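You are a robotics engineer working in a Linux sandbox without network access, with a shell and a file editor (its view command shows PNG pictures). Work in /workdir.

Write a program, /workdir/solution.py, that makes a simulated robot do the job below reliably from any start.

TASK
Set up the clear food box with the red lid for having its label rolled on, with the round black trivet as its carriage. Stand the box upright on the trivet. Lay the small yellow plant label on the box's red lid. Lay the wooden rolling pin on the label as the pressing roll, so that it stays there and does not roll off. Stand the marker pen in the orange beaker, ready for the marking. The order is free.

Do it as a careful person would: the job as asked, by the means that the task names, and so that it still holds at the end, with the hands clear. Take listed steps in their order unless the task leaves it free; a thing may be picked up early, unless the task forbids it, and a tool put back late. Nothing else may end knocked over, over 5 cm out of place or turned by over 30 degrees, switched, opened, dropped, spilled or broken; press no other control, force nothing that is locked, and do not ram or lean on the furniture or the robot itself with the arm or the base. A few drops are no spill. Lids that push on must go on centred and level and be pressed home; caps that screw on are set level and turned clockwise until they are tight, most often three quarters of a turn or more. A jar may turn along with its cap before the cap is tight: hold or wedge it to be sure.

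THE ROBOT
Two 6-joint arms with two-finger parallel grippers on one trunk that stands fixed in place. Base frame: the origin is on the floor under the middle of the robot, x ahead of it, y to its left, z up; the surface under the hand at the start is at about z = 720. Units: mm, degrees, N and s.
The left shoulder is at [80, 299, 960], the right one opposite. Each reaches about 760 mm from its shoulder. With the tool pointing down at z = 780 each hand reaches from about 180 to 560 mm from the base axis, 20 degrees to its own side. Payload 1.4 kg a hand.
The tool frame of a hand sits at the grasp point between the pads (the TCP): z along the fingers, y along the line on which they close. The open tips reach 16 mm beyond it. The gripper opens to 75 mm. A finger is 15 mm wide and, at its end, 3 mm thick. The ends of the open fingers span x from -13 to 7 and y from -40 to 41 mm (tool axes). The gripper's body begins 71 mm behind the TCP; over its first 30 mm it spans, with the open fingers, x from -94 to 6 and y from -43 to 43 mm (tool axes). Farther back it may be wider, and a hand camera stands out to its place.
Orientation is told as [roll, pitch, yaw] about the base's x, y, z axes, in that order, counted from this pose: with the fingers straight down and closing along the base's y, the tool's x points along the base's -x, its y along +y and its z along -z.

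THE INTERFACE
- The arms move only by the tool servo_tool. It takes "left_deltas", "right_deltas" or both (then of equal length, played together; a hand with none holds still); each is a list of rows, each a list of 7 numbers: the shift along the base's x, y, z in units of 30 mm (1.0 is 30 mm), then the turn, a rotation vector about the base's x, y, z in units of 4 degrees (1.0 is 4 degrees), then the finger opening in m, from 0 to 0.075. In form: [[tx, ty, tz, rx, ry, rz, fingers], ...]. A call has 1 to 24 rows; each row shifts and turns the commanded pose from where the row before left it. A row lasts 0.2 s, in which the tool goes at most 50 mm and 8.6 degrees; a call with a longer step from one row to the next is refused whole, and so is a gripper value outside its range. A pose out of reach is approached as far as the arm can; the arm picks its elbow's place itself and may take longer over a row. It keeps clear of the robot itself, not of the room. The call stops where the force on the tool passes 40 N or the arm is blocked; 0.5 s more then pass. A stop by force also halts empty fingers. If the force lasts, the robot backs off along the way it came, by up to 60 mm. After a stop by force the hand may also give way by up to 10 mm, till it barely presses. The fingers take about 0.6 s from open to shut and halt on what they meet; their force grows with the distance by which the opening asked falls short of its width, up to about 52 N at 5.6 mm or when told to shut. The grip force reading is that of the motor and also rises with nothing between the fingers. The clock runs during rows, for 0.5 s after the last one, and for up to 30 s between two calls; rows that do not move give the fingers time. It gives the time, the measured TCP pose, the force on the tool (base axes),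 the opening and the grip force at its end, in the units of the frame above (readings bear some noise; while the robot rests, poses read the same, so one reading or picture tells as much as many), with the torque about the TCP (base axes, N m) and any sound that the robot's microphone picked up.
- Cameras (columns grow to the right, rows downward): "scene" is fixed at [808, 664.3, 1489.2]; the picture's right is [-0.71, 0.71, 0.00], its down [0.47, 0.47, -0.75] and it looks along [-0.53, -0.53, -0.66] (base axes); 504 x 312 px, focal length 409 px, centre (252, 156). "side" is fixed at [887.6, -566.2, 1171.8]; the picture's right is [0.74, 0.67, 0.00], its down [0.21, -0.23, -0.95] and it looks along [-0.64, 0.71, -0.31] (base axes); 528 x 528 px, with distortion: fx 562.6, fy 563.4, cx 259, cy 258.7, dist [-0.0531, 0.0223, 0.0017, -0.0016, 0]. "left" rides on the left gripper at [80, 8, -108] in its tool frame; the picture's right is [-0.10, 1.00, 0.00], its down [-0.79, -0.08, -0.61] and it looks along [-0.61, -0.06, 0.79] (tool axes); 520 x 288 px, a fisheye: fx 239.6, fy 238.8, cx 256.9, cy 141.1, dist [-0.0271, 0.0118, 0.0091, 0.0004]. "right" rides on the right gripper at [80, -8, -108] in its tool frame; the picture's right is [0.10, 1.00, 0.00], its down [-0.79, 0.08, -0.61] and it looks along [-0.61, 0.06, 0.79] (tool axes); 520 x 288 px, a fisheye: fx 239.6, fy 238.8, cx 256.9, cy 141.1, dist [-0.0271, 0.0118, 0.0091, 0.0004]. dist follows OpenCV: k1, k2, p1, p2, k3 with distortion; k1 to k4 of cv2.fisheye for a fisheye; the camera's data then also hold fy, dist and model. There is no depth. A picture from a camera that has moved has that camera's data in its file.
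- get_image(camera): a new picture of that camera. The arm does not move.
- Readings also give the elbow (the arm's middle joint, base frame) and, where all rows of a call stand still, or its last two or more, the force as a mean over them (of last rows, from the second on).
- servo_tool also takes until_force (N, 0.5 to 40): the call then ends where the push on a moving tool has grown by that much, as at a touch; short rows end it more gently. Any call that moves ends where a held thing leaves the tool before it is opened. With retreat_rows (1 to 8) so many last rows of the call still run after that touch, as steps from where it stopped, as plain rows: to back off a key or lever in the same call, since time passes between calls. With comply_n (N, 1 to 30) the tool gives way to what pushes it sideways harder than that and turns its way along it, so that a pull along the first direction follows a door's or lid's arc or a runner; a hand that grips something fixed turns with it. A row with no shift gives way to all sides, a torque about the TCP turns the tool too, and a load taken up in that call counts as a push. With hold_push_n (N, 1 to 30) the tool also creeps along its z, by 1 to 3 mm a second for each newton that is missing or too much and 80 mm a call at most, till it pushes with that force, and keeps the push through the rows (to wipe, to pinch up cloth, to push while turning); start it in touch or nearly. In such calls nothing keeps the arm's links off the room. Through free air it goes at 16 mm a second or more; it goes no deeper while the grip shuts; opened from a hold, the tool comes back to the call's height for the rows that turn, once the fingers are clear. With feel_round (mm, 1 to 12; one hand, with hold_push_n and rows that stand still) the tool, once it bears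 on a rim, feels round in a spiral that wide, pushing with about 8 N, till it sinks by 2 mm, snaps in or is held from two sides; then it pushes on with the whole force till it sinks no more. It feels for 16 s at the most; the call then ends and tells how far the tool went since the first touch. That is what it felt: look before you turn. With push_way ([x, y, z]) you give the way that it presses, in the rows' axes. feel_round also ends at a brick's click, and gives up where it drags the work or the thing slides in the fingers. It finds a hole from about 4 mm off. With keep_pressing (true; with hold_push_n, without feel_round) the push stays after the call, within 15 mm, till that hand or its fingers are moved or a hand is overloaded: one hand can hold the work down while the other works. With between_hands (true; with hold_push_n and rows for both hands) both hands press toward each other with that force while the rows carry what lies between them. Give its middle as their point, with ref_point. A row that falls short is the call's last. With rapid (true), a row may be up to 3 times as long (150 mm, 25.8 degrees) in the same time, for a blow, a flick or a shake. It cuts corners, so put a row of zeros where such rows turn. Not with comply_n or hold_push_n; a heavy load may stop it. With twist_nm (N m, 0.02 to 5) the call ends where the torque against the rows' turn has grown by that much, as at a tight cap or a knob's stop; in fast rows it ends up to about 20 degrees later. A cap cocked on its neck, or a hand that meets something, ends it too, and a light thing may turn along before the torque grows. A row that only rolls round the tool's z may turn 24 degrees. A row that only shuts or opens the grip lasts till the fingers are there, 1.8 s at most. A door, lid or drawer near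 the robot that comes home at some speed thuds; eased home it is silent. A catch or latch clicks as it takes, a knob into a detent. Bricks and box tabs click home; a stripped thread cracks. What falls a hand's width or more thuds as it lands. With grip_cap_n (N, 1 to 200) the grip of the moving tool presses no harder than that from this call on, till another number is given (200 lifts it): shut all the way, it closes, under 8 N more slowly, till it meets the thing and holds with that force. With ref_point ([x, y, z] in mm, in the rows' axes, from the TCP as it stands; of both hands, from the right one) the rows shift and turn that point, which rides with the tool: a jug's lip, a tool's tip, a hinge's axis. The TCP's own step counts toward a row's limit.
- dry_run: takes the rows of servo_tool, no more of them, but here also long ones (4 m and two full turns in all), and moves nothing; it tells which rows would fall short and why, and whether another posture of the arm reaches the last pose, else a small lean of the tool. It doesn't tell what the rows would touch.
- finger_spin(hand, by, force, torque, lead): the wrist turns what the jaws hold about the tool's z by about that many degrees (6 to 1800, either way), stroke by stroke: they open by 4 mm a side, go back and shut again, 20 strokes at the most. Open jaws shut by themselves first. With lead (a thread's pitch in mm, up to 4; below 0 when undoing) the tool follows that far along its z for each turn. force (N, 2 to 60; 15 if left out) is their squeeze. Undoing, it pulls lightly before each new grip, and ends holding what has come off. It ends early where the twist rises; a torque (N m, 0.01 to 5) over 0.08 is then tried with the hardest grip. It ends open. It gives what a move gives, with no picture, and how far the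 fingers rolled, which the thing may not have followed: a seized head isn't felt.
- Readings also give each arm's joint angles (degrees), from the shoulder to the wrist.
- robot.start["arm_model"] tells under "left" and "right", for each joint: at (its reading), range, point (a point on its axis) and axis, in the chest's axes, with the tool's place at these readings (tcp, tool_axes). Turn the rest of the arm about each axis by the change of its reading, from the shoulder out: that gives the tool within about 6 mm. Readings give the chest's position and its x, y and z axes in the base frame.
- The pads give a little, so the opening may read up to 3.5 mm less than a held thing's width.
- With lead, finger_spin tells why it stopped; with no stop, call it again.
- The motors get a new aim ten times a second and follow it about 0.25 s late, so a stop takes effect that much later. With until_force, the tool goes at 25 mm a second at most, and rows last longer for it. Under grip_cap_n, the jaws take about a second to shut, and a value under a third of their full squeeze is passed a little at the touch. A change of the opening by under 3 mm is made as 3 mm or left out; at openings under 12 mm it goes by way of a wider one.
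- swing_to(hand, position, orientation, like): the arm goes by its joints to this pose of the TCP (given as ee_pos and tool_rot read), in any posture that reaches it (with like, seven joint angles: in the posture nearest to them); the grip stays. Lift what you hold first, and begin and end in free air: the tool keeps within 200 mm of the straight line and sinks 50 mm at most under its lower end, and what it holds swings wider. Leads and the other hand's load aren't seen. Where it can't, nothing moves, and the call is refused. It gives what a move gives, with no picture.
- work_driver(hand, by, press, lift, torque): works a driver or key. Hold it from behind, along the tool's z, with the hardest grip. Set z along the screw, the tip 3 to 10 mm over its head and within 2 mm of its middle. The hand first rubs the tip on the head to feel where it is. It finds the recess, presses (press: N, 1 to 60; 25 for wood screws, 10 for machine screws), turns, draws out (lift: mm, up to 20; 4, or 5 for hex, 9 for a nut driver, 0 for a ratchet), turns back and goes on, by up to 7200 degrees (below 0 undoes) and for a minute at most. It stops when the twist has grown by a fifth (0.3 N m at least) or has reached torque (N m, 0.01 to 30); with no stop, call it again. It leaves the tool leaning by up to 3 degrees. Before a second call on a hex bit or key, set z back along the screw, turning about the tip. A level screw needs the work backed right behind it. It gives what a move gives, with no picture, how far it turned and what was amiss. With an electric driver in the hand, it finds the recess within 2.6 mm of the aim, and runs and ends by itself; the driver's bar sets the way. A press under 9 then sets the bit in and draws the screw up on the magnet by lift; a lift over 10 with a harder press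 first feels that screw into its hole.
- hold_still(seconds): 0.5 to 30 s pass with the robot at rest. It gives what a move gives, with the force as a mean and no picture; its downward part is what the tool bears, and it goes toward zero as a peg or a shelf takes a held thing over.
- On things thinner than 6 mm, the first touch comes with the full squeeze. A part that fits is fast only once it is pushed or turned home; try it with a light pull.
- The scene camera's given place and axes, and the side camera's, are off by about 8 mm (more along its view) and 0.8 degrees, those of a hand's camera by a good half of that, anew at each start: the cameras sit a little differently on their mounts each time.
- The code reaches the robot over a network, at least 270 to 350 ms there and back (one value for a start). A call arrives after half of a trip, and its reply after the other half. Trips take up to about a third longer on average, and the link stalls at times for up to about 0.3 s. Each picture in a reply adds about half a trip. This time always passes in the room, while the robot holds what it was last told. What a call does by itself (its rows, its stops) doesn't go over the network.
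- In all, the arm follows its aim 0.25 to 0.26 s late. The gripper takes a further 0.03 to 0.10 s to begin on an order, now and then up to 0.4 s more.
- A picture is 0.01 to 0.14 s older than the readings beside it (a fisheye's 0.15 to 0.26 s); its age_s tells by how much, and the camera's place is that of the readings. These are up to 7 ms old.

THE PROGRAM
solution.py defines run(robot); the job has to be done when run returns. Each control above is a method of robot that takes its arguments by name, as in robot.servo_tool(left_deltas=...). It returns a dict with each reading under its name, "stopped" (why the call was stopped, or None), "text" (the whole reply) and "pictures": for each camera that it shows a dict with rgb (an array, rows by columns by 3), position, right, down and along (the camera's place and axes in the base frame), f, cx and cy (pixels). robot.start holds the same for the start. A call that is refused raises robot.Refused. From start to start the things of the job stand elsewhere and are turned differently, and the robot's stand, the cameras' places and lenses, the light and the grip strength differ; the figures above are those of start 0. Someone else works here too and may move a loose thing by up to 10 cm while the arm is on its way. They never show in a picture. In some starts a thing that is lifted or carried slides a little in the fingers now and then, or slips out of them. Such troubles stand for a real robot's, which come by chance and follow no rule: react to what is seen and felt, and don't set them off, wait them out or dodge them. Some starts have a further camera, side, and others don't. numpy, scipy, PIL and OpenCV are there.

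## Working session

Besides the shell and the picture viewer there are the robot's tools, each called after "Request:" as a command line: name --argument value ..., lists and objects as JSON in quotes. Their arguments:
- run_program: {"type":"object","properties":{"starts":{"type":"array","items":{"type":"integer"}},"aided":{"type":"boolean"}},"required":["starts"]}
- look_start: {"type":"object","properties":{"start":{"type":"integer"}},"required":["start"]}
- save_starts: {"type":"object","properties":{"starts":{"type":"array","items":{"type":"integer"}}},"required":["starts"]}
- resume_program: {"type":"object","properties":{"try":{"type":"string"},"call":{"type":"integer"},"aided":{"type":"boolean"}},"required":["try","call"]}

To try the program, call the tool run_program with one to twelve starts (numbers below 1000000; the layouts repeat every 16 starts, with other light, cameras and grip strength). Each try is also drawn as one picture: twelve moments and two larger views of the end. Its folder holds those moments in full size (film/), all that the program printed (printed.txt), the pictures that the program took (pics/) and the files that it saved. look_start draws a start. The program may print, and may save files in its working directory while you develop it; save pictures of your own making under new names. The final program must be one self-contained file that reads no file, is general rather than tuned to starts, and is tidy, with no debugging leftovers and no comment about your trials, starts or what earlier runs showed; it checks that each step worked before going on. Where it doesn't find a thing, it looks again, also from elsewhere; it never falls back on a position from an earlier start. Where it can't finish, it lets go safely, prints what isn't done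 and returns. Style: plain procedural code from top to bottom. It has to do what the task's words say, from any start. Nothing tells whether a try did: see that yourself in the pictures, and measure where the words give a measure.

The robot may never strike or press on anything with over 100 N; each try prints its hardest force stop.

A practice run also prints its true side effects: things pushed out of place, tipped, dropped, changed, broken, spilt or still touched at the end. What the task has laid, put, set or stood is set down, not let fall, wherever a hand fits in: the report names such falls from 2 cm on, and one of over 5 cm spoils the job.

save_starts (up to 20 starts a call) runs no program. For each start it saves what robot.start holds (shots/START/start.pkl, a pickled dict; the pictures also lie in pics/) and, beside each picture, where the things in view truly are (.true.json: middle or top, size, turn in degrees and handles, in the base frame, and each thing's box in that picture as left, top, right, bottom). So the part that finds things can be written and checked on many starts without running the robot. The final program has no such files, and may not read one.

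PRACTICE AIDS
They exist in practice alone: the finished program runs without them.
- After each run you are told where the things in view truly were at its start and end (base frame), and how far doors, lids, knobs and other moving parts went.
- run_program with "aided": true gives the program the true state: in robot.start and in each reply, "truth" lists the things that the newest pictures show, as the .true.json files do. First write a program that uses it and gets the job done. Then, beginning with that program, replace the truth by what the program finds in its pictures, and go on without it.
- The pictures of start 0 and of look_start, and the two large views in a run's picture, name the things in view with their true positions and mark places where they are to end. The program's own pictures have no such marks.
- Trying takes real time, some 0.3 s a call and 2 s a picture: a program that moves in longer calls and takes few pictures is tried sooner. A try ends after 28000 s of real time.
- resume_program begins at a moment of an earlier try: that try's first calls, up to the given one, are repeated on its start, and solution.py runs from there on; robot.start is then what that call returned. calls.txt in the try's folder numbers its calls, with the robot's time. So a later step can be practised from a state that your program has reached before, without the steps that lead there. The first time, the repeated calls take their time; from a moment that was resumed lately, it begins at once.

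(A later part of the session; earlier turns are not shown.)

```bash
cd /workdir && ls && cat src/a_head.py src/b_arm.py
```

```text
__pycache__
an1.py
an2.py
build.py
collect.py
core.py
fing.npy
fing.py
kin.py
learn.py
lib.py
models.py
mont.py
pics
plotc.py
prof.pkl
reach.py
runs
shape.py
shots
solution.py
src
start0
summ.py
t_scene.py
v
vis.py
"""Stack box, label and rolling pin on the trivet, and stand the marker pen in the beaker.

Things are found by matching their outlines in the pictures.  One Kalman filter holds
their poses together with the errors of the cameras and of the arms' joint readings,
so every look also tells where the fingers truly are.  Units: mm, degrees, N.
"""
import itertools

import cv2
import numpy as np
from numpy.lib.stride_tricks import sliding_window_view
from scipy.spatial.transform import Rotation

HANDS = ("left", "right")
JOINTS = [0, 1, 3, 4, 5, 6]
TABLE = 720.0
OPEN = 75.0
UP = np.array([0.0, 0.0, 1.0])
FINGERS_DOWN = np.diag([-1.0, 1.0, -1.0])

# Everything that is learnt while the job runs.
world = {}


# ---------------------------------------------------------------- geometry

def unit(v):
    return v / (np.linalg.norm(v, axis=-1, keepdims=True) + 1e-9)


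def turn(vector):
    return cv2.Rodrigues(np.radians(np.asarray(vector, float)))[0]


def turn_vector(axes):
    return Rotation.from_matrix(axes).as_rotvec(degrees=True)


def from_angles(roll, pitch, yaw):
    return turn([0, 0, yaw]) @ turn([0, pitch, 0]) @ turn([roll, 0, 0])


def to_angles(axes):
    return Rotation.from_matrix(axes).as_euler("xyz", degrees=True)


def squared(axes):
    left, _, right = np.linalg.svd(axes)
    return left @ right


def heading(v):
    return np.degrees(np.arctan2(v[1], v[0]))


def level(angle):
    return turn([0, 0, angle])[:, 0]


def combine(outer, inner):
    """A pose is (position, axes); this gives the pose of `inner`, told within `outer`."""
    return outer[0] + outer[1] @ inner[0], outer[1] @ inner[1]


def invert(pose):
    return -pose[1].T @ pose[0], pose[1].T


def carried(pose, points):
    return points @ pose[1].T + pose[0]


def shifted(pose, shift):
    return pose[0] + shift, pose[1]


# ---------------------------------------------------------------- shapes of the things

def rounded(length, width, radius, z, x=0.0, steps=7):
    corners = []
    for k, (sx, sy) in enumerate(((1, 1), (-1, 1), (-1, -1), (1, -1))):
        a = (k + np.linspace(0, 1, steps)) * np.pi / 2
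        corners.append(np.c_[x + sx * (length / 2 - radius) + radius * np.cos(a),
                             sy * (width / 2 - radius) + radius * np.sin(a), np.full(steps, z)])
    return np.vstack(corners)


def upright(*rings):
    return np.vstack([rounded(2 * r, 2 * r, r, z, steps=13) for z, r in rings])


def lying(*rings):
    return upright(*rings)[::2, [2, 0, 1]]


def block(xs, ys, zs):
    return np.array(list(itertools.product(xs, ys, zs)), float)


# Colours are told as (log brightness, greenness, warmth).  For each material: how it stands out
# at its edge in these and in glare, the shades it takes from shadow to full light, and their leeway.
MATERIALS = {
    "red": ((0.3, -8, 0, 0), [(4.4, -0.3, 0.38), (5.3, -0.4, 0.48), (6.1, -0.29, 0.34), (6.5, -0.1, 0.12)],
            (0.13, 0.16)),
    "orange": ((0.5, -7, 4, 0), [(4.5, -0.24, 0.42), (5.3, -0.28, 0.55), (5.8, -0.17, 0.5), (6.15, -0.07, 0.38)],
               (0.17, 0.14)),
    "iron": ((-1, -3, -8, 0), [(4.2, -0.02, 0.13), (5.3, -0.02, 0.08), (6.1, -0.01, 0.06)], (0.07, 0.11)),
    "yellow": ((0.3, 10, 0.5, 3.5), [(5.1, 0.13, 0.38), (6.1, 0.13, 0.28), (6.5, 0.11, 0.16), (6.7, 0.04, 0.04)],
               (0.07, 0.11)),
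    "wood": ((1.8, 4, 0.5, 1.5), [(4.8, -0.06, 0.36), (5.3, -0.05, 0.36), (6.4, 0.04, 0.17), (6.7, 0.02, 0.04)],
             (0.05, 0.1)),
    "white": ((0.4, -5, -8, 1), [(5.2, 0, 0.13), (6.1, 0.01, 0.08), (6.7, 0, 0.02)], (0.035, 0.09)),
    "black": ((-1.5, -3, -7, 0), [(4.0, -0.02, 0.14), (5.3, -0.01, 0.11), (6.1, 0, 0.05)], (0.07, 0.13)),
    "finger": ((-1.2, 0, -1, 0), [(3.8, 0, 0.1), (5.8, 0, 0.1)], (0.3, 0.4)),
}

# Convex parts (material, corners, number of edge samples) about the thing's middle, x along it.
# The box is known by its lid.
PARTS = {
    "box": [("red", np.vstack([rounded(167, 98, 25, -3), rounded(167, 98, 25, 5),
                               rounded(160, 90, 21, 9)]), 64),
            ("red", block((83, 85), (-23, 23), (-8, 4)), 8),
            ("red", block((-85, -83), (-23, 23), (-8, 4)), 8)],
    "trivet": [("iron", upright((2, 90), (7, 90), (9, 87)), 64)],
    "beaker": [("orange", upright((-57, 34), (56, 43)), 56)],
    "label": [("yellow", rounded(37, 62, 5, 0, 34), 32), ("yellow", rounded(80, 11, 3, 0, -12.5), 32)],
    "pen": [("black", lying((19.5, 9), (64, 9), (66.5, 7)), 20), ("white", lying((-61, 8.5), (19.5, 8.5)), 24),
            ("black", lying((-67.5, 6), (-61, 6)), 5)],
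    "pin": [("wood", lying((-130, 25), (-127, 27.5), (127, 27.5), (130, 25)), 48),
            ("wood", lying((130, 9), (175, 13), (203, 11), (210, 7)), 20),
            ("wood", lying((-130, 9), (-175, 13), (-203, 11), (-210, 7)), 20)],
}
HEIGHT = {"box": 59.5, "trivet": 9, "beaker": 57.5, "label": 93, "pen": 9, "pin": 27.5}
HEADINGS = {"box": range(0, 180, 6), "trivet": [0], "beaker": [0], "label": range(0, 360, 8),
            "pen": range(0, 360, 6), "pin": range(0, 180, 2)}

# The outline of one finger as its camera sees it, in tool axes, y counted from its pad.
FINGER_EDGE = np.array([[-48, 2.5, -32], [-32, 1, -17], [-20, 0.4, -2], [-8, 0.4, 14], [4.7, 0.4, 16],
                        [4.7, 2.9, 16], [5, 4.7, 6], [5, 6.1, -4], [5, 10.2, -18], [5, 16.5, -32]])


def hand_parts(gap):
    """Convex parts that hold the fingers and the gripper's body, in tool axes."""
    finger = np.vstack([block((-7, 5), (0, 3), (16,)), block((-22, 5), (0, 6), (-4,)),
                        block((-72, 5), (0, 30), (-54,))]) + [0, gap / 2, 0]
    slides = block((-90, 5), (-gap / 2 - 33, gap / 2 + 33), (-70, -54))
    return [finger, finger * [1, -1, 1], slides, block((-94, 6), (-43, 43), (-100, -70))]


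# ---------------------------------------------------------------- the arms' kinematics

def read_arm_model(start, hand):
    model, chest = start["arm_model"][hand], np.array(start["chest position"])
    return {"at": np.array(model["at"])[JOINTS], "range": np.array(model["range"])[JOINTS],
            "point": np.array(model["point"])[JOINTS] + chest,
            "axis": unit(np.array(model["axis"])[JOINTS]),
            "tool": (np.array(model["tcp"]) + chest, squared(np.array(model["tool_axes"]).T))}


def chain(hand, joints):
    """The tool's pose at these joint angles, and a point and the direction of each axis."""
    arm = world["arm"][hand]
    link, points, axes = (np.zeros(3), np.eye(3)), [], []
    for point, axis, angle in zip(arm["point"], arm["axis"], joints - arm["at"]):
        points.append(link[0] + link[1] @ point)
        axes.append(link[1] @ axis)
        swing = turn(axis * angle)
        link = combine(link, (point - swing @ point, swing))
    return combine(link, arm["tool"]), np.array(points), np.array(axes)


def forward(hand, joints):
    return chain(hand, joints)[0]


def bearing(hand, point):
    return heading(point - world["arm"][hand]["point"][0])


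def inverse(hand, pose, joints=None):
    """Joint angles that put the tool at this pose, or None."""
    arm = world["arm"][hand]
    if joints is None:
        joints = np.array([arm["axis"][0][2] * bearing(hand, pose[0]), 45, 65, 55, 90, 0.0])
    for _ in range(40):
        (place, axes), points, directions = chain(hand, joints)
        miss = np.r_[pose[0] - place, 3 * turn_vector(pose[1] @ axes.T)]
        if np.linalg.norm(miss) < 0.2:
            return joints
        slopes = np.c_[np.radians(np.cross(directions, place - points)), 3 * directions]
        step = np.linalg.solve(slopes @ slopes.T + 0.02 * np.eye(6), slopes @ miss)
        joints = np.clip(joints + step * min(1, 25 / np.abs(step).max()), *arm["range"].T)
    return None


def joint_room(hand, joints):
    """Degrees left before a joint meets its limit or the elbow is straight."""
    low, high = world["arm"][hand]["range"].T
    return min(*(joints - low), *(high - joints), joints[2] - 14)


def leaning(towards, lean, sideways=0.0):
    """Tool axes with the camera behind, the fingertips swung `lean` degrees `towards` a heading."""
    return turn([0, 0, towards]) @ turn([sideways, 0, 0]) @ turn([0, -lean, 0]) @ FINGERS_DOWN


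def read_pose(hand):
    reply = world["reply"]
    return np.array(reply[hand + "_ee_pos"]), from_angles(*reply[hand + "_tool_rot"]) @ FINGERS_DOWN


def read_joints(hand):
    return np.array(world["reply"][hand + "_joint angles"])[JOINTS]


def read_gap(hand):
    return world["reply"][hand + "_finger_gap"]
```

```bash
cd /workdir && cat src/c_filter.py src/d_vision.py
```

```text
# ---------------------------------------------------------------- the filter

# Six numbers for each of these, with their spread before anything is seen.
SPREAD = {"scene": [7, 7, 7, 0.6, 0.6, 0.6], "side": [7, 7, 7, 0.6, 0.6, 0.6]}
for side in HANDS:
    SPREAD[side + " mount"] = [4.5, 4.5, 4.5, 0.3, 0.3, 0.3]
    SPREAD[side + " offset"] = [1.0, 2.0, 2.0, 2.0, 1.8, 2.5]
    SPREAD[side + " play"] = [0.2, 0.25, 0.25, 0.3, 0.3, 0.3]
SPREAD.update({name: [30, 30, 0.5, 0.2, 0.2, 20] for name in PARTS})
SLOT = {name: np.arange(6) + 6 * k for k, name in enumerate(SPREAD)}


def begin(robot):
    start = robot.start
    world.update(reply=start, known=set(), held={}, seen_at={},
                 state=np.zeros(6 * len(SPREAD)),
                 cov=np.diag(np.concatenate(list(SPREAD.values())) ** 2),
                 arm={hand: read_arm_model(start, hand) for hand in HANDS},
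                 fixed=[name for name in ("scene", "side") if name in start["pictures"]])
    world["mount"] = {hand: combine(invert(read_pose(hand)), given_pose(start["pictures"][hand]))
                      for hand in HANDS}
    world["aim"] = {hand: read_pose(hand) for hand in HANDS}
    world["gap"] = {hand: min(read_gap(hand), OPEN) for hand in HANDS}


def thing_pose(name, state=None):
    values = (world["state"] if state is None else state)[SLOT[name]]
    return values[:3], from_angles(*values[3:])


def set_thing(name, pose, spread=None):
    """Forget what was known of a thing and start again from this pose."""
    slot = SLOT[name]
    world["state"][slot] = np.r_[pose[0], to_angles(pose[1])]
    world["cov"][slot, :] = world["cov"][:, slot] = 0
    world["cov"][slot, slot] = np.square(SPREAD[name] if spread is None else spread)
    world["known"].add(name)


def joint_error(hand, state=None):
    state = world["state"] if state is None else state
    return state[SLOT[hand + " offset"]] + state[SLOT[hand + " play"]]


def corrected(hand, pose, joints, state=None):
    """Where the tool truly is when it reads `pose` at these joint angles."""
    read, true = forward(hand, joints), forward(hand, joints + joint_error(hand, state))
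    return pose[0] + true[0] - read[0], true[1] @ read[1].T @ pose[1]


def tool_pose(hand):
    return corrected(hand, read_pose(hand), read_joints(hand))


def fade_play(hand):
    """The play in the joints is known less well the farther they have turned since the last look."""
    joints, slot = read_joints(hand), SLOT[hand + " play"]
    keep = np.exp(-0.15 - np.linalg.norm(joints - world["seen_at"].get(hand, joints)) / 50)
    world["seen_at"][hand] = joints
    world["state"][slot] *= keep
    world["cov"][slot, :] *= keep
    world["cov"][:, slot] *= keep
    world["cov"][slot, slot] += (1 - keep ** 2) * np.square(SPREAD[hand + " play"])


# ---------------------------------------------------------------- pictures

def given_pose(picture):
    axes = np.array([picture["right"], picture["down"], picture["along"]], float).T
    return np.array(picture["position"], float), squared(axes)


def material_maps(rgb):
    """For each material, side by side: how much each pixel stands out as it, and whether its shade suits."""
    red, green, blue = np.moveaxis(cv2.GaussianBlur(rgb.astype(np.float32), (0, 0), 0.7), 2, 0)
    total = red + green + blue + 45
    bright, greenness, warmth = np.log(total), (2 * green - red - blue) / total, (red - blue) / total
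    colour = np.dstack([bright, greenness, warmth, np.maximum(bright - 6.1, 0)])
    maps = []
    for contrast, shades, leeway in MATERIALS.values():
        levels, greens, warms = np.transpose(shades)
        miss = np.linalg.norm([(bright - np.clip(bright, levels[0], levels[-1])) / 0.2,
                               (greenness - np.interp(bright, levels, greens)) / leeway[0],
                               (warmth - np.interp(bright, levels, warms)) / leeway[1]], axis=0)
        maps.append(np.dstack([colour @ contrast, np.clip(2.5 - 1.5 * miss, 0, 1)]))
    return np.hstack(maps).astype(np.float32)


def make_view(camera, picture):
    view = {"camera": camera, "picture": picture, "given": given_pose(picture),
            "maps": material_maps(picture["rgb"])}
    if camera in HANDS:
        view.update(joints=read_joints(camera), gap=read_gap(camera),
                    read=combine(view["given"], invert(world["mount"][camera])))
    return view


def camera_pose(view, state=None):
    state, camera = world["state"] if state is None else state, view["camera"]
    if camera not in HANDS:
        error = state[SLOT[camera]]
        return view["given"][0] + error[:3], turn(error[3:]) @ view["given"][1]
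    error, mount = state[SLOT[camera + " mount"]], world["mount"][camera]
    tool = corrected(camera, view["read"], view["joints"], state)
    return combine(tool, (mount[0] + error[:3], turn(error[3:]) @ mount[1]))


def project(view, eye, points):
    picture = view["picture"]
    x, y, z = np.moveaxis((points - eye[0]) @ eye[1], -1, 0)
    k = picture.get("dist")
    if picture.get("model") == "fisheye":
        radius = np.hypot(x, y) + 1e-9
        angle = np.arctan2(radius, z)
        scale = angle * np.polyval([*k[::-1], 1], np.minimum(angle, 1.4) ** 2) / radius
        a, b = x * scale, y * scale
    else:
        a, b = x / np.maximum(z, 1), y / np.maximum(z, 1)
        if k is not None:
            r2 = np.minimum(a * a + b * b, 1.0)
            scale = np.polyval([k[4], k[1], k[0], 1], r2)
            a, b = (a * scale + 2 * k[2] * a * b + k[3] * (r2 + 2 * a * a),
                    b * scale + k[2] * (r2 + 2 * b * b) + 2 * k[3] * a * b)
    return np.stack([picture["f"] * a + picture["cx"] - 0.5,
                     picture.get("fy", picture["f"]) * b + picture["cy"] - 0.5], -1)


def sample(image, pixels):
    pixels = pixels.astype(np.float32)
    return cv2.remap(image, pixels[..., 0], pixels[..., 1], cv2.INTER_LINEAR)


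def sample_material(maps, pixels, material):
    width = maps.shape[1] // len(MATERIALS)
    columns = np.clip(pixels[..., 0], 0, width - 1) + width * material
    return np.moveaxis(sample(maps, np.stack([columns, pixels[..., 1]], -1)), -1, 0)


def along_line(line, count):
    """Evenly spaced points on a line of corners, and its direction at each."""
    steps = np.diff(line, axis=0)
    run = np.r_[0, np.cumsum(np.linalg.norm(steps, axis=1))]
    at = (np.arange(count) + 0.5) * run[-1] / count
    k = np.searchsorted(run, at) - 1
    way = unit(steps[k])
    return line[k] + way * (at - run[k])[:, None], way


def outline(corners, eye):
    """The closed line round a convex part as seen from `eye`."""
    rays = corners - eye
    ahead = unit(unit(rays).mean(0))
    across = unit(np.cross(ahead, [0.3, 0.9, 0.1]))
    flat = rays @ np.array([across, np.cross(ahead, across)]).T / np.maximum(rays @ ahead, 1)[:, None]
    order = cv2.convexHull((1000 * flat).astype(np.float32), returnPoints=False)[:, 0]
    return corners[np.r_[order, order[0]]]


def edges(name, pose, eye):
    """Points on a thing's outline, the inward direction at each and its material's number."""
    eye = pose[1].T @ (eye - pose[0])
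    lines = [outline(corners, eye) for _, corners, _ in PARTS[name]]
    walls = [unit(np.cross(line[:-1] - eye, np.diff(line, axis=0))) for line in lines]
    found = []
    for k, (material, _, count) in enumerate(PARTS[name]):
        points, way = along_line(lines[k], count)
        inward = unit(np.cross(points - eye, way))
        free = np.ones(count, bool)
        for wall in walls[:k] + walls[k + 1:]:
            free &= ((points - inward - eye) @ wall.T).min(1) < 0
        found.append(np.c_[points, inward, np.full(count, list(MATERIALS).index(material))][free])
    found = np.vstack(found)
    return found[:, :3], found[:, 3:6], found[:, 6]


def finger_edges(gap, eye):
    line = FINGER_EDGE + [0, gap / 2, 0]
    tip = [along_line(line[4:6], 2), along_line(line, 26)]
    points, way = np.vstack([t[0] for t in tip]), np.vstack([t[1] for t in tip])
    points, way = np.vstack([points, points * [1, -1, 1]]), np.vstack([way, way * [-1, 1, -1]])
    return points, unit(np.cross(points - eye, way)), np.full(len(points), list(MATERIALS).index("finger"))


def clear_pixels(view):
    """1 where the picture shows the room, 0 at its border and on the camera's own gripper."""
    picture, camera = view["picture"], view["camera"]
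    clear = np.zeros(picture["rgb"].shape[:2], np.float32)
    clear[3:-3, 3:-3] = 1
    if camera in HANDS:
        rows, columns = np.indices(clear.shape)
        clear[np.hypot(columns - picture["cx"], rows - picture["cy"]) > 1.06 * picture["f"]] = 0
        eye, tool = camera_pose(view), corrected(camera, view["read"], view["joints"])
        for corners in hand_parts(view["gap"]):
            line = along_line(outline(carried(tool, corners), eye[0]), 100)[0]
            line = project(view, eye, line).round().astype(np.int32)
            cv2.fillPoly(clear, [line], 0)
            cv2.polylines(clear, [line], True, 0, 5)
    return clear


def edge_model(view, names, state):
    """The edges of these things (and of the fingers) as a function of the state, made linear.

    Gives their pixels, inward normals, materials and owners, and the pixels' derivatives.
    """
    camera = view["camera"]

    def frame(name, at):
        if name == "fingers":
            return corrected(camera, view["read"], view["joints"], at)
        return thing_pose(name, at)

    eye = camera_pose(view, state)
    found = [finger_edges(view["gap"], world["mount"][camera][0]) if name == "fingers"
             else edges(name, frame(name, state), eye[0]) for name in names]

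    def pixels(at, step=0.0):
        points = [carried(frame(name, at), f[0] + step * f[1]) for name, f in zip(names, found)]
        return project(view, camera_pose(view, at), np.vstack(points))

    here = pixels(state)
    slopes = np.zeros((*here.shape, len(state)))
    for key in SLOT:
        if key in names or key.split()[0] == camera:
            for k in SLOT[key]:
                slopes[..., k] = (pixels(state + 0.01 * np.eye(len(state))[k]) - here) / 0.01
    owner = np.concatenate([[name] * len(f[0]) for name, f in zip(names, found)])
    return here, unit(pixels(state, 0.1) - here), np.hstack([f[2] for f in found]), owner, slopes


def nearest_edges(view, pixels, normals, material, reach):
    """How far along its normal each edge lies in the picture, and how clear it is (0 to 1)."""
    steps = np.arange(-reach - 1.5, reach + 1.75, 0.5)
    likeness, suits = sample_material(view["maps"], pixels[:, None] + steps[:, None] * normals[:, None],
                                      material[:, None])
    rise, steps = likeness[:, 4:] - likeness[:, :-4], steps[2:-2]
    suits = 0.2 + 0.8 * np.maximum(suits[:, 5:-1], suits[:, 6:])
    peak = suits * (rise[:, 1:-1] >= rise[:, :-2]) * (rise[:, 1:-1] > rise[:, 2:])
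    worth = peak * np.tanh(rise[:, 1:-1]) * np.exp(-0.5 * (steps[1:-1] / reach) ** 2)
    n, k = np.arange(len(pixels)), worth.argmax(1)
    before, top, after = rise[n, k], rise[n, k + 1], rise[n, k + 2]
    fine = 0.25 * (before - after) / np.minimum(before - 2 * top + after, -1e-6)
    return steps[k + 1] + np.clip(fine, -0.5, 0.5), peak[n, k] * np.clip(np.tanh(2.5 * top), 0, 1)


def visible(view, pixels, owner):
    return np.where(owner == "fingers", 1, sample(view["clear"], pixels[None])[0] > 0.9)


def align(view, names):
    """Draw many states from the filter's spread and give the one whose edges fit best."""
    state, random = world["state"], np.random.default_rng(0)
    pixels, normals, material, owner, slopes = edge_model(view, names, state)
    root = np.linalg.cholesky(world["cov"])
    moves = slopes.reshape(-1, len(state)) @ root
    best = np.zeros((1, len(state)))
    for blur, scale in ((5, 1.0), (3.5, 0.45), (2.5, 0.25), (1.5, 0.12)):
        draws = best[random.integers(len(best), size=3000)] + scale * random.normal(size=(3000, len(state)))
        at = pixels + (draws @ moves.T).reshape(len(draws), -1, 2)
        maps = cv2.GaussianBlur(view["maps"], (0, 0), blur / 2)
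        inner, suits = sample_material(maps, at + blur * normals, material)
        outer = sample_material(maps, at - blur * normals, material)[0]
        clear = np.where(owner == "fingers", 1, sample(view["clear"], at))
        fit = (np.tanh(inner - outer) * (0.2 + suits) * clear).sum(1)
        best = draws[np.argsort(-fit)[:12]]
    return state + root @ best[0]


def fit_edges(view, names, state, reaches=(5, 3, 2)):
    """One update of the filter, begun at `state`.

    Gives the new state and covariance, and for each thing the share of its visible outline
    that matched and the share that is visible.
    """
    prior = np.linalg.inv(world["cov"])
    for reach in reaches:
        pixels, normals, material, owner, slopes = edge_model(view, names, state)
        slopes, shown = np.einsum("nck,nc->nk", slopes, normals), visible(view, pixels, owner)
        distance, clarity = nearest_edges(view, pixels, normals, material, reach)
        step = np.zeros(len(state))
        for _ in range(5):
            weight = shown * clarity / (1 + ((distance - slopes @ step) * 3 / reach) ** 2) / 2.5
            information = prior + slopes.T @ (slopes * weight[:, None])
            step = np.linalg.solve(information, slopes.T @ (weight * distance)
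                                   + prior @ (world["state"] - state))
        state = state + step
    matched = shown * clarity * (np.abs(distance - slopes @ step) < 1.3)
    shares = {name: (matched[owner == name].sum() / max(shown[owner == name].sum(), 1),
                     shown[owner == name].mean()) for name in names}
    return state, np.linalg.inv(information), shares


def candidates(view, name, z, low, high):
    """The likeliest poses of a thing lying at height z between two corners of the table."""
    eye, pitch, cells = camera_pose(view), 3.0, 40
    margin = int(1.3 * max(np.abs(corners).max() for _, corners, _ in PARTS[name]) / pitch) + 24
    grid = (np.arange(cells + 2 * margin) - margin - cells // 2) * pitch
    found = []
    for x, y in itertools.product(*[np.arange(a + 60, b + 59, 120) for a, b in zip(low, high)]):
        middle = np.array([x, y, z])
        pixels = project(view, eye, middle + np.dstack(np.meshgrid(grid, grid, [0], indexing="ij")))
        clear = sliding_window_view(sample(view["clear"], pixels) > 0.9, (cells, cells))
        if not clear[margin, margin].any():
            continue
        maps = {k: sliding_window_view(sample_material(view["maps"], pixels, k).copy(), (cells, cells), (1, 2))
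                for k in {list(MATERIALS).index(part[0]) for part in PARTS[name]}}
        depth = np.clip(1.5 * np.linalg.norm(middle - eye[0]) / view["picture"]["f"], 3.5, 5)
        for angle in HEADINGS[name]:
            pose = (middle, turn([0, 0, angle]))
            points, inward, material = edges(name, pose, eye[0])
            rays = carried(pose, np.array([points + depth * inward, points - depth * inward])) - eye[0]
            spots = (eye[0] + rays * (z - eye[0][2]) / np.minimum(rays[..., 2:], -1) - middle)[..., :2]
            spots = np.clip(np.round(spots / pitch).astype(int) + margin, 0, 2 * margin)
            fit, count = 0, 0
            for k, (likeness, suits) in maps.items():
                inner, outer = (tuple(s.T) for s in spots[:, material == k])
                shown = clear[inner] & clear[outer]
                fit += (np.tanh(likeness[inner] - likeness[outer]) * (0.2 + 0.8 * suits[inner]) * shown).sum(0)
                count += shown.sum(0)
            fit = fit / np.maximum(count, 0.7 * len(points))
            i, j = np.unravel_index(fit.argmax(), fit.shape)
            found.append((fit[i, j], middle + [grid[margin + i], grid[margin + j], 0], pose[1]))
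    best = []
    for fit, place, axes in sorted(found, key=lambda f: -f[0]):
        if len(best) < 4 and all(np.linalg.norm(place - p) > 15 or axes[:, 0] @ a[:, 0] < 0
                                 for _, p, a in best):
            best.append((fit, place, axes))
    return best
```

```bash
cd /workdir && cat t_scene.py lib.py solution.py build.py mont.py; cat vis.py | head -80
```

```text
import sys,json,glob,time,pickle,types,os
os.environ['OMP_NUM_THREADS']='1';os.environ['OPENBLAS_NUM_THREADS']='1'
from core import *
cv2.setNumThreads(1)
NAMES={'lid':'box','trivet':'trivet','orange beaker':'beaker','plant label':'label','marker pen':'pen','rolling pin':'pin'}
def truths(L): return {NAMES[t['name']]:(np.array(t['centre']),turn([0,0,t['yaw']+(90 if t['name']=='plant label' else 0)])) for t in L if t['name'] in NAMES and (t['name']!='lid' or abs(t['size'][0]-170)<3)}
def start_truth(s): return truths([t for f in glob.glob(f'shots/{s}/pics/*.true.json') for t in json.load(open(f))['things']])
def one(s):
    d=pickle.load(open(f'shots/{s}/start.pkl','rb'));T=start_truth(s);out=[]
    for cam in ('scene',):
        begin(types.SimpleNamespace(start=d));v=make_view(cam,d['pictures'][cam]);v['clear']=clear_pixels(v);line=f'{s:2d} {cam} '
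        for n in PARTS:
            t=time.time();C=candidates(v,n,TABLE+HEIGHT[n],(200,-480),(800,600));R=[]
            for fit,p,A in C:
                set_thing(n,(p,A));st,_,sh=fit_edges(v,[n],world['state']);p,A=thing_pose(n,st)
                good=np.linalg.norm(p-T[n][0])<60 and (n not in('pen','label') or A[:,0]@T[n][1][:,0]>.9)
                R.append((good,fit,sh[n][0]*min(1,sh[n][1]/.7)))
            g=max([r[1:] for r in R if r[0]],default=(0,0),key=lambda r:r[1]);b=max([r[1:] for r in R if not r[0]],default=(0,0),key=lambda r:r[1])
            line+=f'{n} {g[1]*100:2.0f} ({b[1]*100:2.0f}){"!" if g[1]<b[1]+.15 else " "} '
        out.append(line)
    return '\n'.join(out)
if __name__=='__main__':
    from multiprocessing import Pool
    for l in Pool(2).imap(one,range(int(sys.argv[1]),int(sys.argv[2]))): print(l,flush=True)
import numpy as np, pickle
from kin import *
np.set_printoptions(precision=1,suppress=True,linewidth=170)
S={}
def init(robot):
    S['last']=robot.start
    S['log']=[]
    for h in('left','right'):
        S[h]=dict(p=np.array(robot.start[h+'_ee_pos']),R=rpy(*robot.start[h+'_tool_rot']),gap=robot.start[h+'_finger_gap'],arm=None)
        if 'arm_model' in robot.start: S[h]['arm']=arm(robot.start,h)
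def pose(h):
    r=S['last'];return np.array(r[h+'_ee_pos']),rpy(*r[h+'_tool_rot'])
def move(robot,goals,step=30,turn=6,still=0,**kw):
    n=1
    for h,(p,R,g) in goals.items():
        n=max(n,np.linalg.norm(p-S[h]['p'])/step,np.degrees(np.linalg.norm(rlog(R@S[h]['R'].T)))/turn)
    n=int(np.ceil(n));rows={}
    for h,(p,R,g) in goals.items():
        g=S[h]['gap'] if g is None else g
        g=min(g,75)
        rows[h]=[[*((p-S[h]['p'])/n/30),*(np.degrees(rlog(R@S[h]['R'].T))/n/4),g/1000]]*n+[[0,0,0,0,0,0,g/1000]]*still
        S[h].update(p=np.array(p,float),R=R,gap=g)
    for k in range(0,n+still,24):
        r=robot.servo_tool(**{h+'_deltas':[[float(x) for x in w] for w in v[k:k+24]] for h,v in rows.items()},**kw)
        S['last']=r
        if r['stopped']:
            print('STOP',r['stopped'])
            for h in goals: S[h]['p'],S[h]['R']=pose(h)
            break
    return r
def snap(robot,cam,tag=''):
    r=robot.get_image(camera=cam);p=r['pictures'][cam]
    S['log'].append(dict(cam=cam,tag=tag,pic=p,read={k:v for k,v in S['last'].items() if k not in('pictures','truth','text')},truth=r.get('truth')))
    return p
def save(robot): pickle.dump(dict(start=robot.start,log=S['log']),open('log.pkl','wb'))
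def truth(r): return {t['name']:t for t in r['truth'] if t['name']!='lid' or abs(t['size'][0]-170)<3}
def st(h,tag=''):
    r=S['last'];print(tag,h,'p',r[h+'_ee_pos'],'cmd',S[h]['p'],'rot',r[h+'_tool_rot'],'F',r[h+'_ft_force'],'gap',r[h+'_finger_gap'],'grip',r[h+'_grip_force'],r.get('sound',''))
def lean(bearing,l,spin=0):
    "fingers leaning l degrees outwards along bearing, spun about own axis"
    return rv([0,0,np.radians(bearing)])@rv([0,-np.radians(l),0])@rv([0,0,np.radians(spin)])@DOWN
def bearing(h,p): return np.degrees(np.arctan2(p[1]-(300 if h=='left' else -300),p[0]-60))
def natural(h,p,spin=0,minlean=0,margin=6):
    for l in range(minlean,91,3):
        R=lean(bearing(h,p),l,spin)
        if ik(S[h]['arm'],np.array(p,float),R,margin=margin)[1]<1: return R
    return None
import sys; sys.path.insert(0,'/workdir')
from lib import *
def run(robot):
    init(robot);T=truth(robot.start)
    c=lambda n:np.array(T[n]['centre'])
    home={h:(np.array([300,s*420,980.]),lean(s*25,0),75) for h,s in(('left',1),('right',-1))}
    move(robot,home,still=2)
    snap(robot,'scene');snap(robot,'left');snap(robot,'right')
    def look(h,p,z,spin=0,minlean=0,gap=75,tag=''):
        p=np.array([p[0],p[1],z]);R=natural(h,p,spin,minlean)
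        if R is None: print('no',tag);return
        move(robot,{h:(p,R,gap)},still=2);snap(robot,h,tag)
    h='left'
    look(h,c('marker pen')+[-30,0,0],900,tag='pen')
    look(h,c('marker pen'),870,spin=40,tag='pen')
    look(h,c('orange beaker')+[-20,0,0],920,tag='beaker')
    look(h,c('plant label')+[-60,0,0],930,tag='label')
    look(h,c('plant label')+[-15,0,0],860,tag='label')
    look(h,c('plant label')+[-15,0,0],860,gap=40,spin=20,tag='label')
    look(h,c('trivet'),930,tag='trivet')
    look(h,c('trivet'),850,tag='trivet')
    look(h,c('trivet'),850,spin=-50,tag='trivet')
    look(h,c('trivet'),850,spin=50,tag='trivet')
    look(h,c('lid')+[0,130,0],830,tag='lid')
    look(h,c('rolling pin'),880,tag='pin')
    look(h,c('rolling pin'),850,spin=-40,tag='pin')
    move(robot,{h:home[h]})
    h='right'
    look(h,c('lid')+[-50,-100,0],930,tag='lid')
    look(h,c('lid'),920,tag='lid')
    look(h,c('lid'),850,tag='lid')
    look(h,c('lid'),850,spin=60,tag='lid')
    look(h,c('lid'),850,spin=-60,tag='lid')
    look(h,c('trivet'),930,tag='trivet')
    look(h,c('trivet'),850,tag='trivet')
    look(h,c('rolling pin'),900,tag='pin')
    look(h,c('rolling pin'),850,spin=40,tag='pin')
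    move(robot,{h:home[h]})
    save(robot)
import glob
open('/workdir/core.py','w').write(''.join(open(f).read() for f in sorted(glob.glob('/workdir/src/*.py'))).rstrip()+'\n')
import sys,cv2,numpy as np
def mont(files,out,cols,scale=1.0,labels=None):
    ims=[cv2.imread(f) if isinstance(f,str) else f for f in files]
    ims=[cv2.resize(i,None,fx=scale,fy=scale,interpolation=cv2.INTER_CUBIC) for i in ims]
    h=max(i.shape[0] for i in ims);w=max(i.shape[1] for i in ims)
    rows=(len(ims)+cols-1)//cols
    M=np.zeros((rows*h,cols*w,3),np.uint8)
    for k,i in enumerate(ims):
        if labels: cv2.putText(i,str(labels[k]),(4,16),0,0.5,(0,255,255),1)
        M[k//cols*h:k//cols*h+i.shape[0],k%cols*w:k%cols*w+i.shape[1]]=i
    cv2.imwrite(out,M)
if __name__=='__main__':
    mont(sys.argv[4:],sys.argv[1],int(sys.argv[2]),float(sys.argv[3]),[ '/'.join(f.split('/')[-3:]) for f in sys.argv[4:]])
import numpy as np, cv2, pickle
from kin import *
def cam_of(pic):
    U,_,V=np.linalg.svd(np.array([pic['right'],pic['down'],pic['along']]).T)
    return np.array(pic['position'],float),U@V
def lens(pic,Q):
    x,y,z=Q[...,0],Q[...,1],Q[...,2]
    k=pic.get('dist')
    if pic.get('model')=='fisheye':
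        r=np.hypot(x,y)+1e-9;t=np.arctan2(r,z);t2=t*t
        s=t*(1+t2*(k[0]+t2*(k[1]+t2*(k[2]+t2*k[3]))))/r
        a,b=x*s,y*s
    else:
        z=np.maximum(z,1e-3);a,b=x/z,y/z
        if k is not None:
            r2=np.minimum(a*a+b*b,1.5);s=1+r2*(k[0]+r2*(k[1]+r2*k[4]))
            a,b=a*s+2*k[2]*a*b+k[3]*(r2+2*a*a),b*s+k[2]*(r2+2*b*b)+2*k[3]*a*b
    return np.stack([pic['f']*a+pic['cx'],pic.get('fy',pic['f'])*b+pic['cy']],-1)
def project(pic,cam,P): return lens(pic,(P-cam[0])@cam[1])
def ring(r,z,n=48):
    t=np.arange(n)*2*np.pi/n;return np.c_[r*np.cos(t),r*np.sin(t),np.full(n,z)]
def rrect(l,w,r,z,cx=0,n=7):
    out=[]
    for k,(sx,sy) in enumerate(((1,1),(-1,1),(-1,-1),(1,-1))):
        t=(k+np.linspace(0,1,n))*np.pi/2
        out.append(np.c_[cx+sx*(l/2-r)+r*np.cos(t),sy*(w/2-r)+r*np.sin(t),np.full(n,z)])
    return np.vstack(out)
def lathe(*prof,n=32): return np.vstack([ring(r,x,n)[:,[2,0,1]] for x,r in prof])
def outline(part,eye):
    "3-D polygon that bounds a convex part as seen from the eye"
    d=part-eye;a=d/np.linalg.norm(d,axis=1)[:,None];a=a.mean(0);a/=np.linalg.norm(a)
    e1=np.cross(a,[0.3,0.9,0.1]);e1/=np.linalg.norm(e1);e2=np.cross(a,e1)
    w=np.maximum(d@a,1e-3)
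    idx=cv2.convexHull((1000*np.c_[d@e1/w,d@e2/w]).astype(np.float32),returnPoints=False)[:,0]
    return part[idx]
def resample(poly,n):
    P=np.vstack([poly,poly[:1]]);s=np.r_[0,np.cumsum(np.linalg.norm(np.diff(P,axis=0),axis=1))]
    t=(np.arange(n)+.5)*s[-1]/n
    return np.stack([np.interp(t,s,P[:,i]) for i in range(3)],1)
def draw(img,pic,cam,parts,scale,col=(0,255,0)):
    for part in parts:
        uv=project(pic,cam,resample(outline(part,cam[0]),150))
        cv2.polylines(img,[np.round(((uv+.5)*scale-.5)*16).astype(np.int32)],True,col,1,cv2.LINE_AA,4)
def big(pic,scale): return cv2.resize(pic['rgb'][...,::-1],None,fx=scale,fy=scale,interpolation=cv2.INTER_CUBIC)
def ortho(pic,cam,c,half,res,z):
    g=np.arange(-half,half,res)+res/2
    X,Y=np.meshgrid(c[0]+g,c[1]+g,indexing='ij')
    uv=project(pic,cam,np.stack([X,Y,np.full_like(X,z)],-1)).astype(np.float32)
    return cv2.remap(pic['rgb'],uv[...,0],uv[...,1],cv2.INTER_CUBIC)
```

View /workdir/start0/pics/000_scene.png

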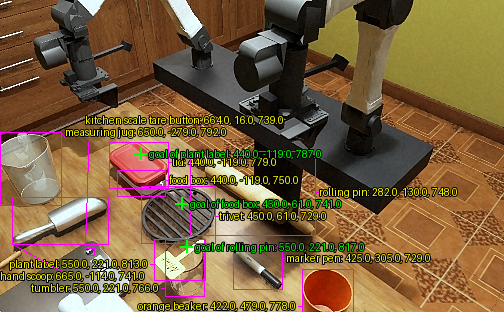

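View /workdir/start0/pics/000_side.png

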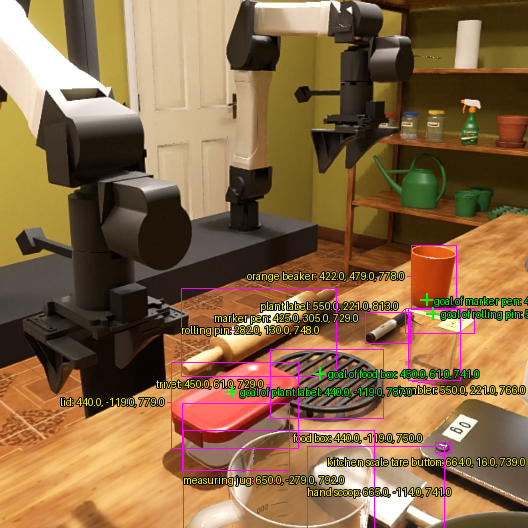

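```bash
cd /workdir && cat reach.py summ.py; python3 - <<'E'
import json,glob
for s in (0,):
    seen={}
    for f in glob.glob(f'shots/{s}/pics/*.true.json'):
        for t in json.load(open(f))['things']:
            seen[(t['name'],tuple(t['size']))]=t
    for t in seen.values(): print({k:v for k,v in t.items() if k!='box'})
E
```

```text
from t_scene import *
def room(h,p,R):
    q=inverse(h,(np.array(p,float),R));return -9 if q is None else round(joint_room(h,q))
d=pickle.load(open('shots/0/start.pkl','rb'));begin(types.SimpleNamespace(start=d))
print([(e,round(np.linalg.norm(chain('left',np.array([0,0,e,0,90,0.]))[1][3]-chain('left',np.array([0,0,e,0,90,0.]))[1][1]))) for e in (2,6,10,14,20,30,45)])
for s in (0,1,3,5,7,10,11,13):
    T=start_truth(s);b=T['box'][0];t=T['trivet'][0];l=T['label'][0];print('==',s,b,t)
    for nm,h,sg,tw,als in(('L','left',1,-90,(35,45,55)),('Rnat','right',-1,90,(35,45,55)),('Rflip','right',-1,-90,(0,-15))):
        print('  ',nm,[(a,be,room(h,b+[0,sg*95,-5],leaning(tw,a,be*np.sign(-tw))),room(h,t+[0,sg*95,80],leaning(tw,a,be*np.sign(-tw)))) for a in als for be in(0,15,30)])
    print('   label',[(a,be,room('left',l+[-8,0,8],leaning(0,a,be)),room('left',t+[-8,0,90],leaning(0,a,be))) for a in (25,35,45) for be in(0,-10,-20)])
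    for h in HANDS:
        print('   pin',h,[(tw,[(a,next((be for be in range(0,50,5) if room(h,t+[0,0,115],leaning(tw,a,be*np.sign(-tw)))>4),None)) for a in np.array([0,15,30])*(1 if (tw<0)==(h=='left') else -1)]) for tw in(-90,90)])
import json,glob,pickle,sys
for s in range(16):
    T={}
    for f in glob.glob(f'shots/{s}/pics/*.true.json'):
        for t in json.load(open(f))['things']: T[t['name']]=t
    d=pickle.load(open(f'shots/{s}/start.pkl','rb'))
    print('==',s,d['left_ee_pos'],d['right_ee_pos'],d['chest position'],list(d['pictures']), d['pictures']['scene']['position'],d['pictures']['scene']['rgb'].shape,d['pictures']['scene']['f'])
    for n,t in sorted(T.items()):
        print('   ',n,t['centre'],t.get('size'),t.get('yaw'),t.get('tilt'),t.get('foot_top_z'))Traceback (most recent call last):
  File "<stdin>", line 6, in <module>
KeyError: 'size'
```

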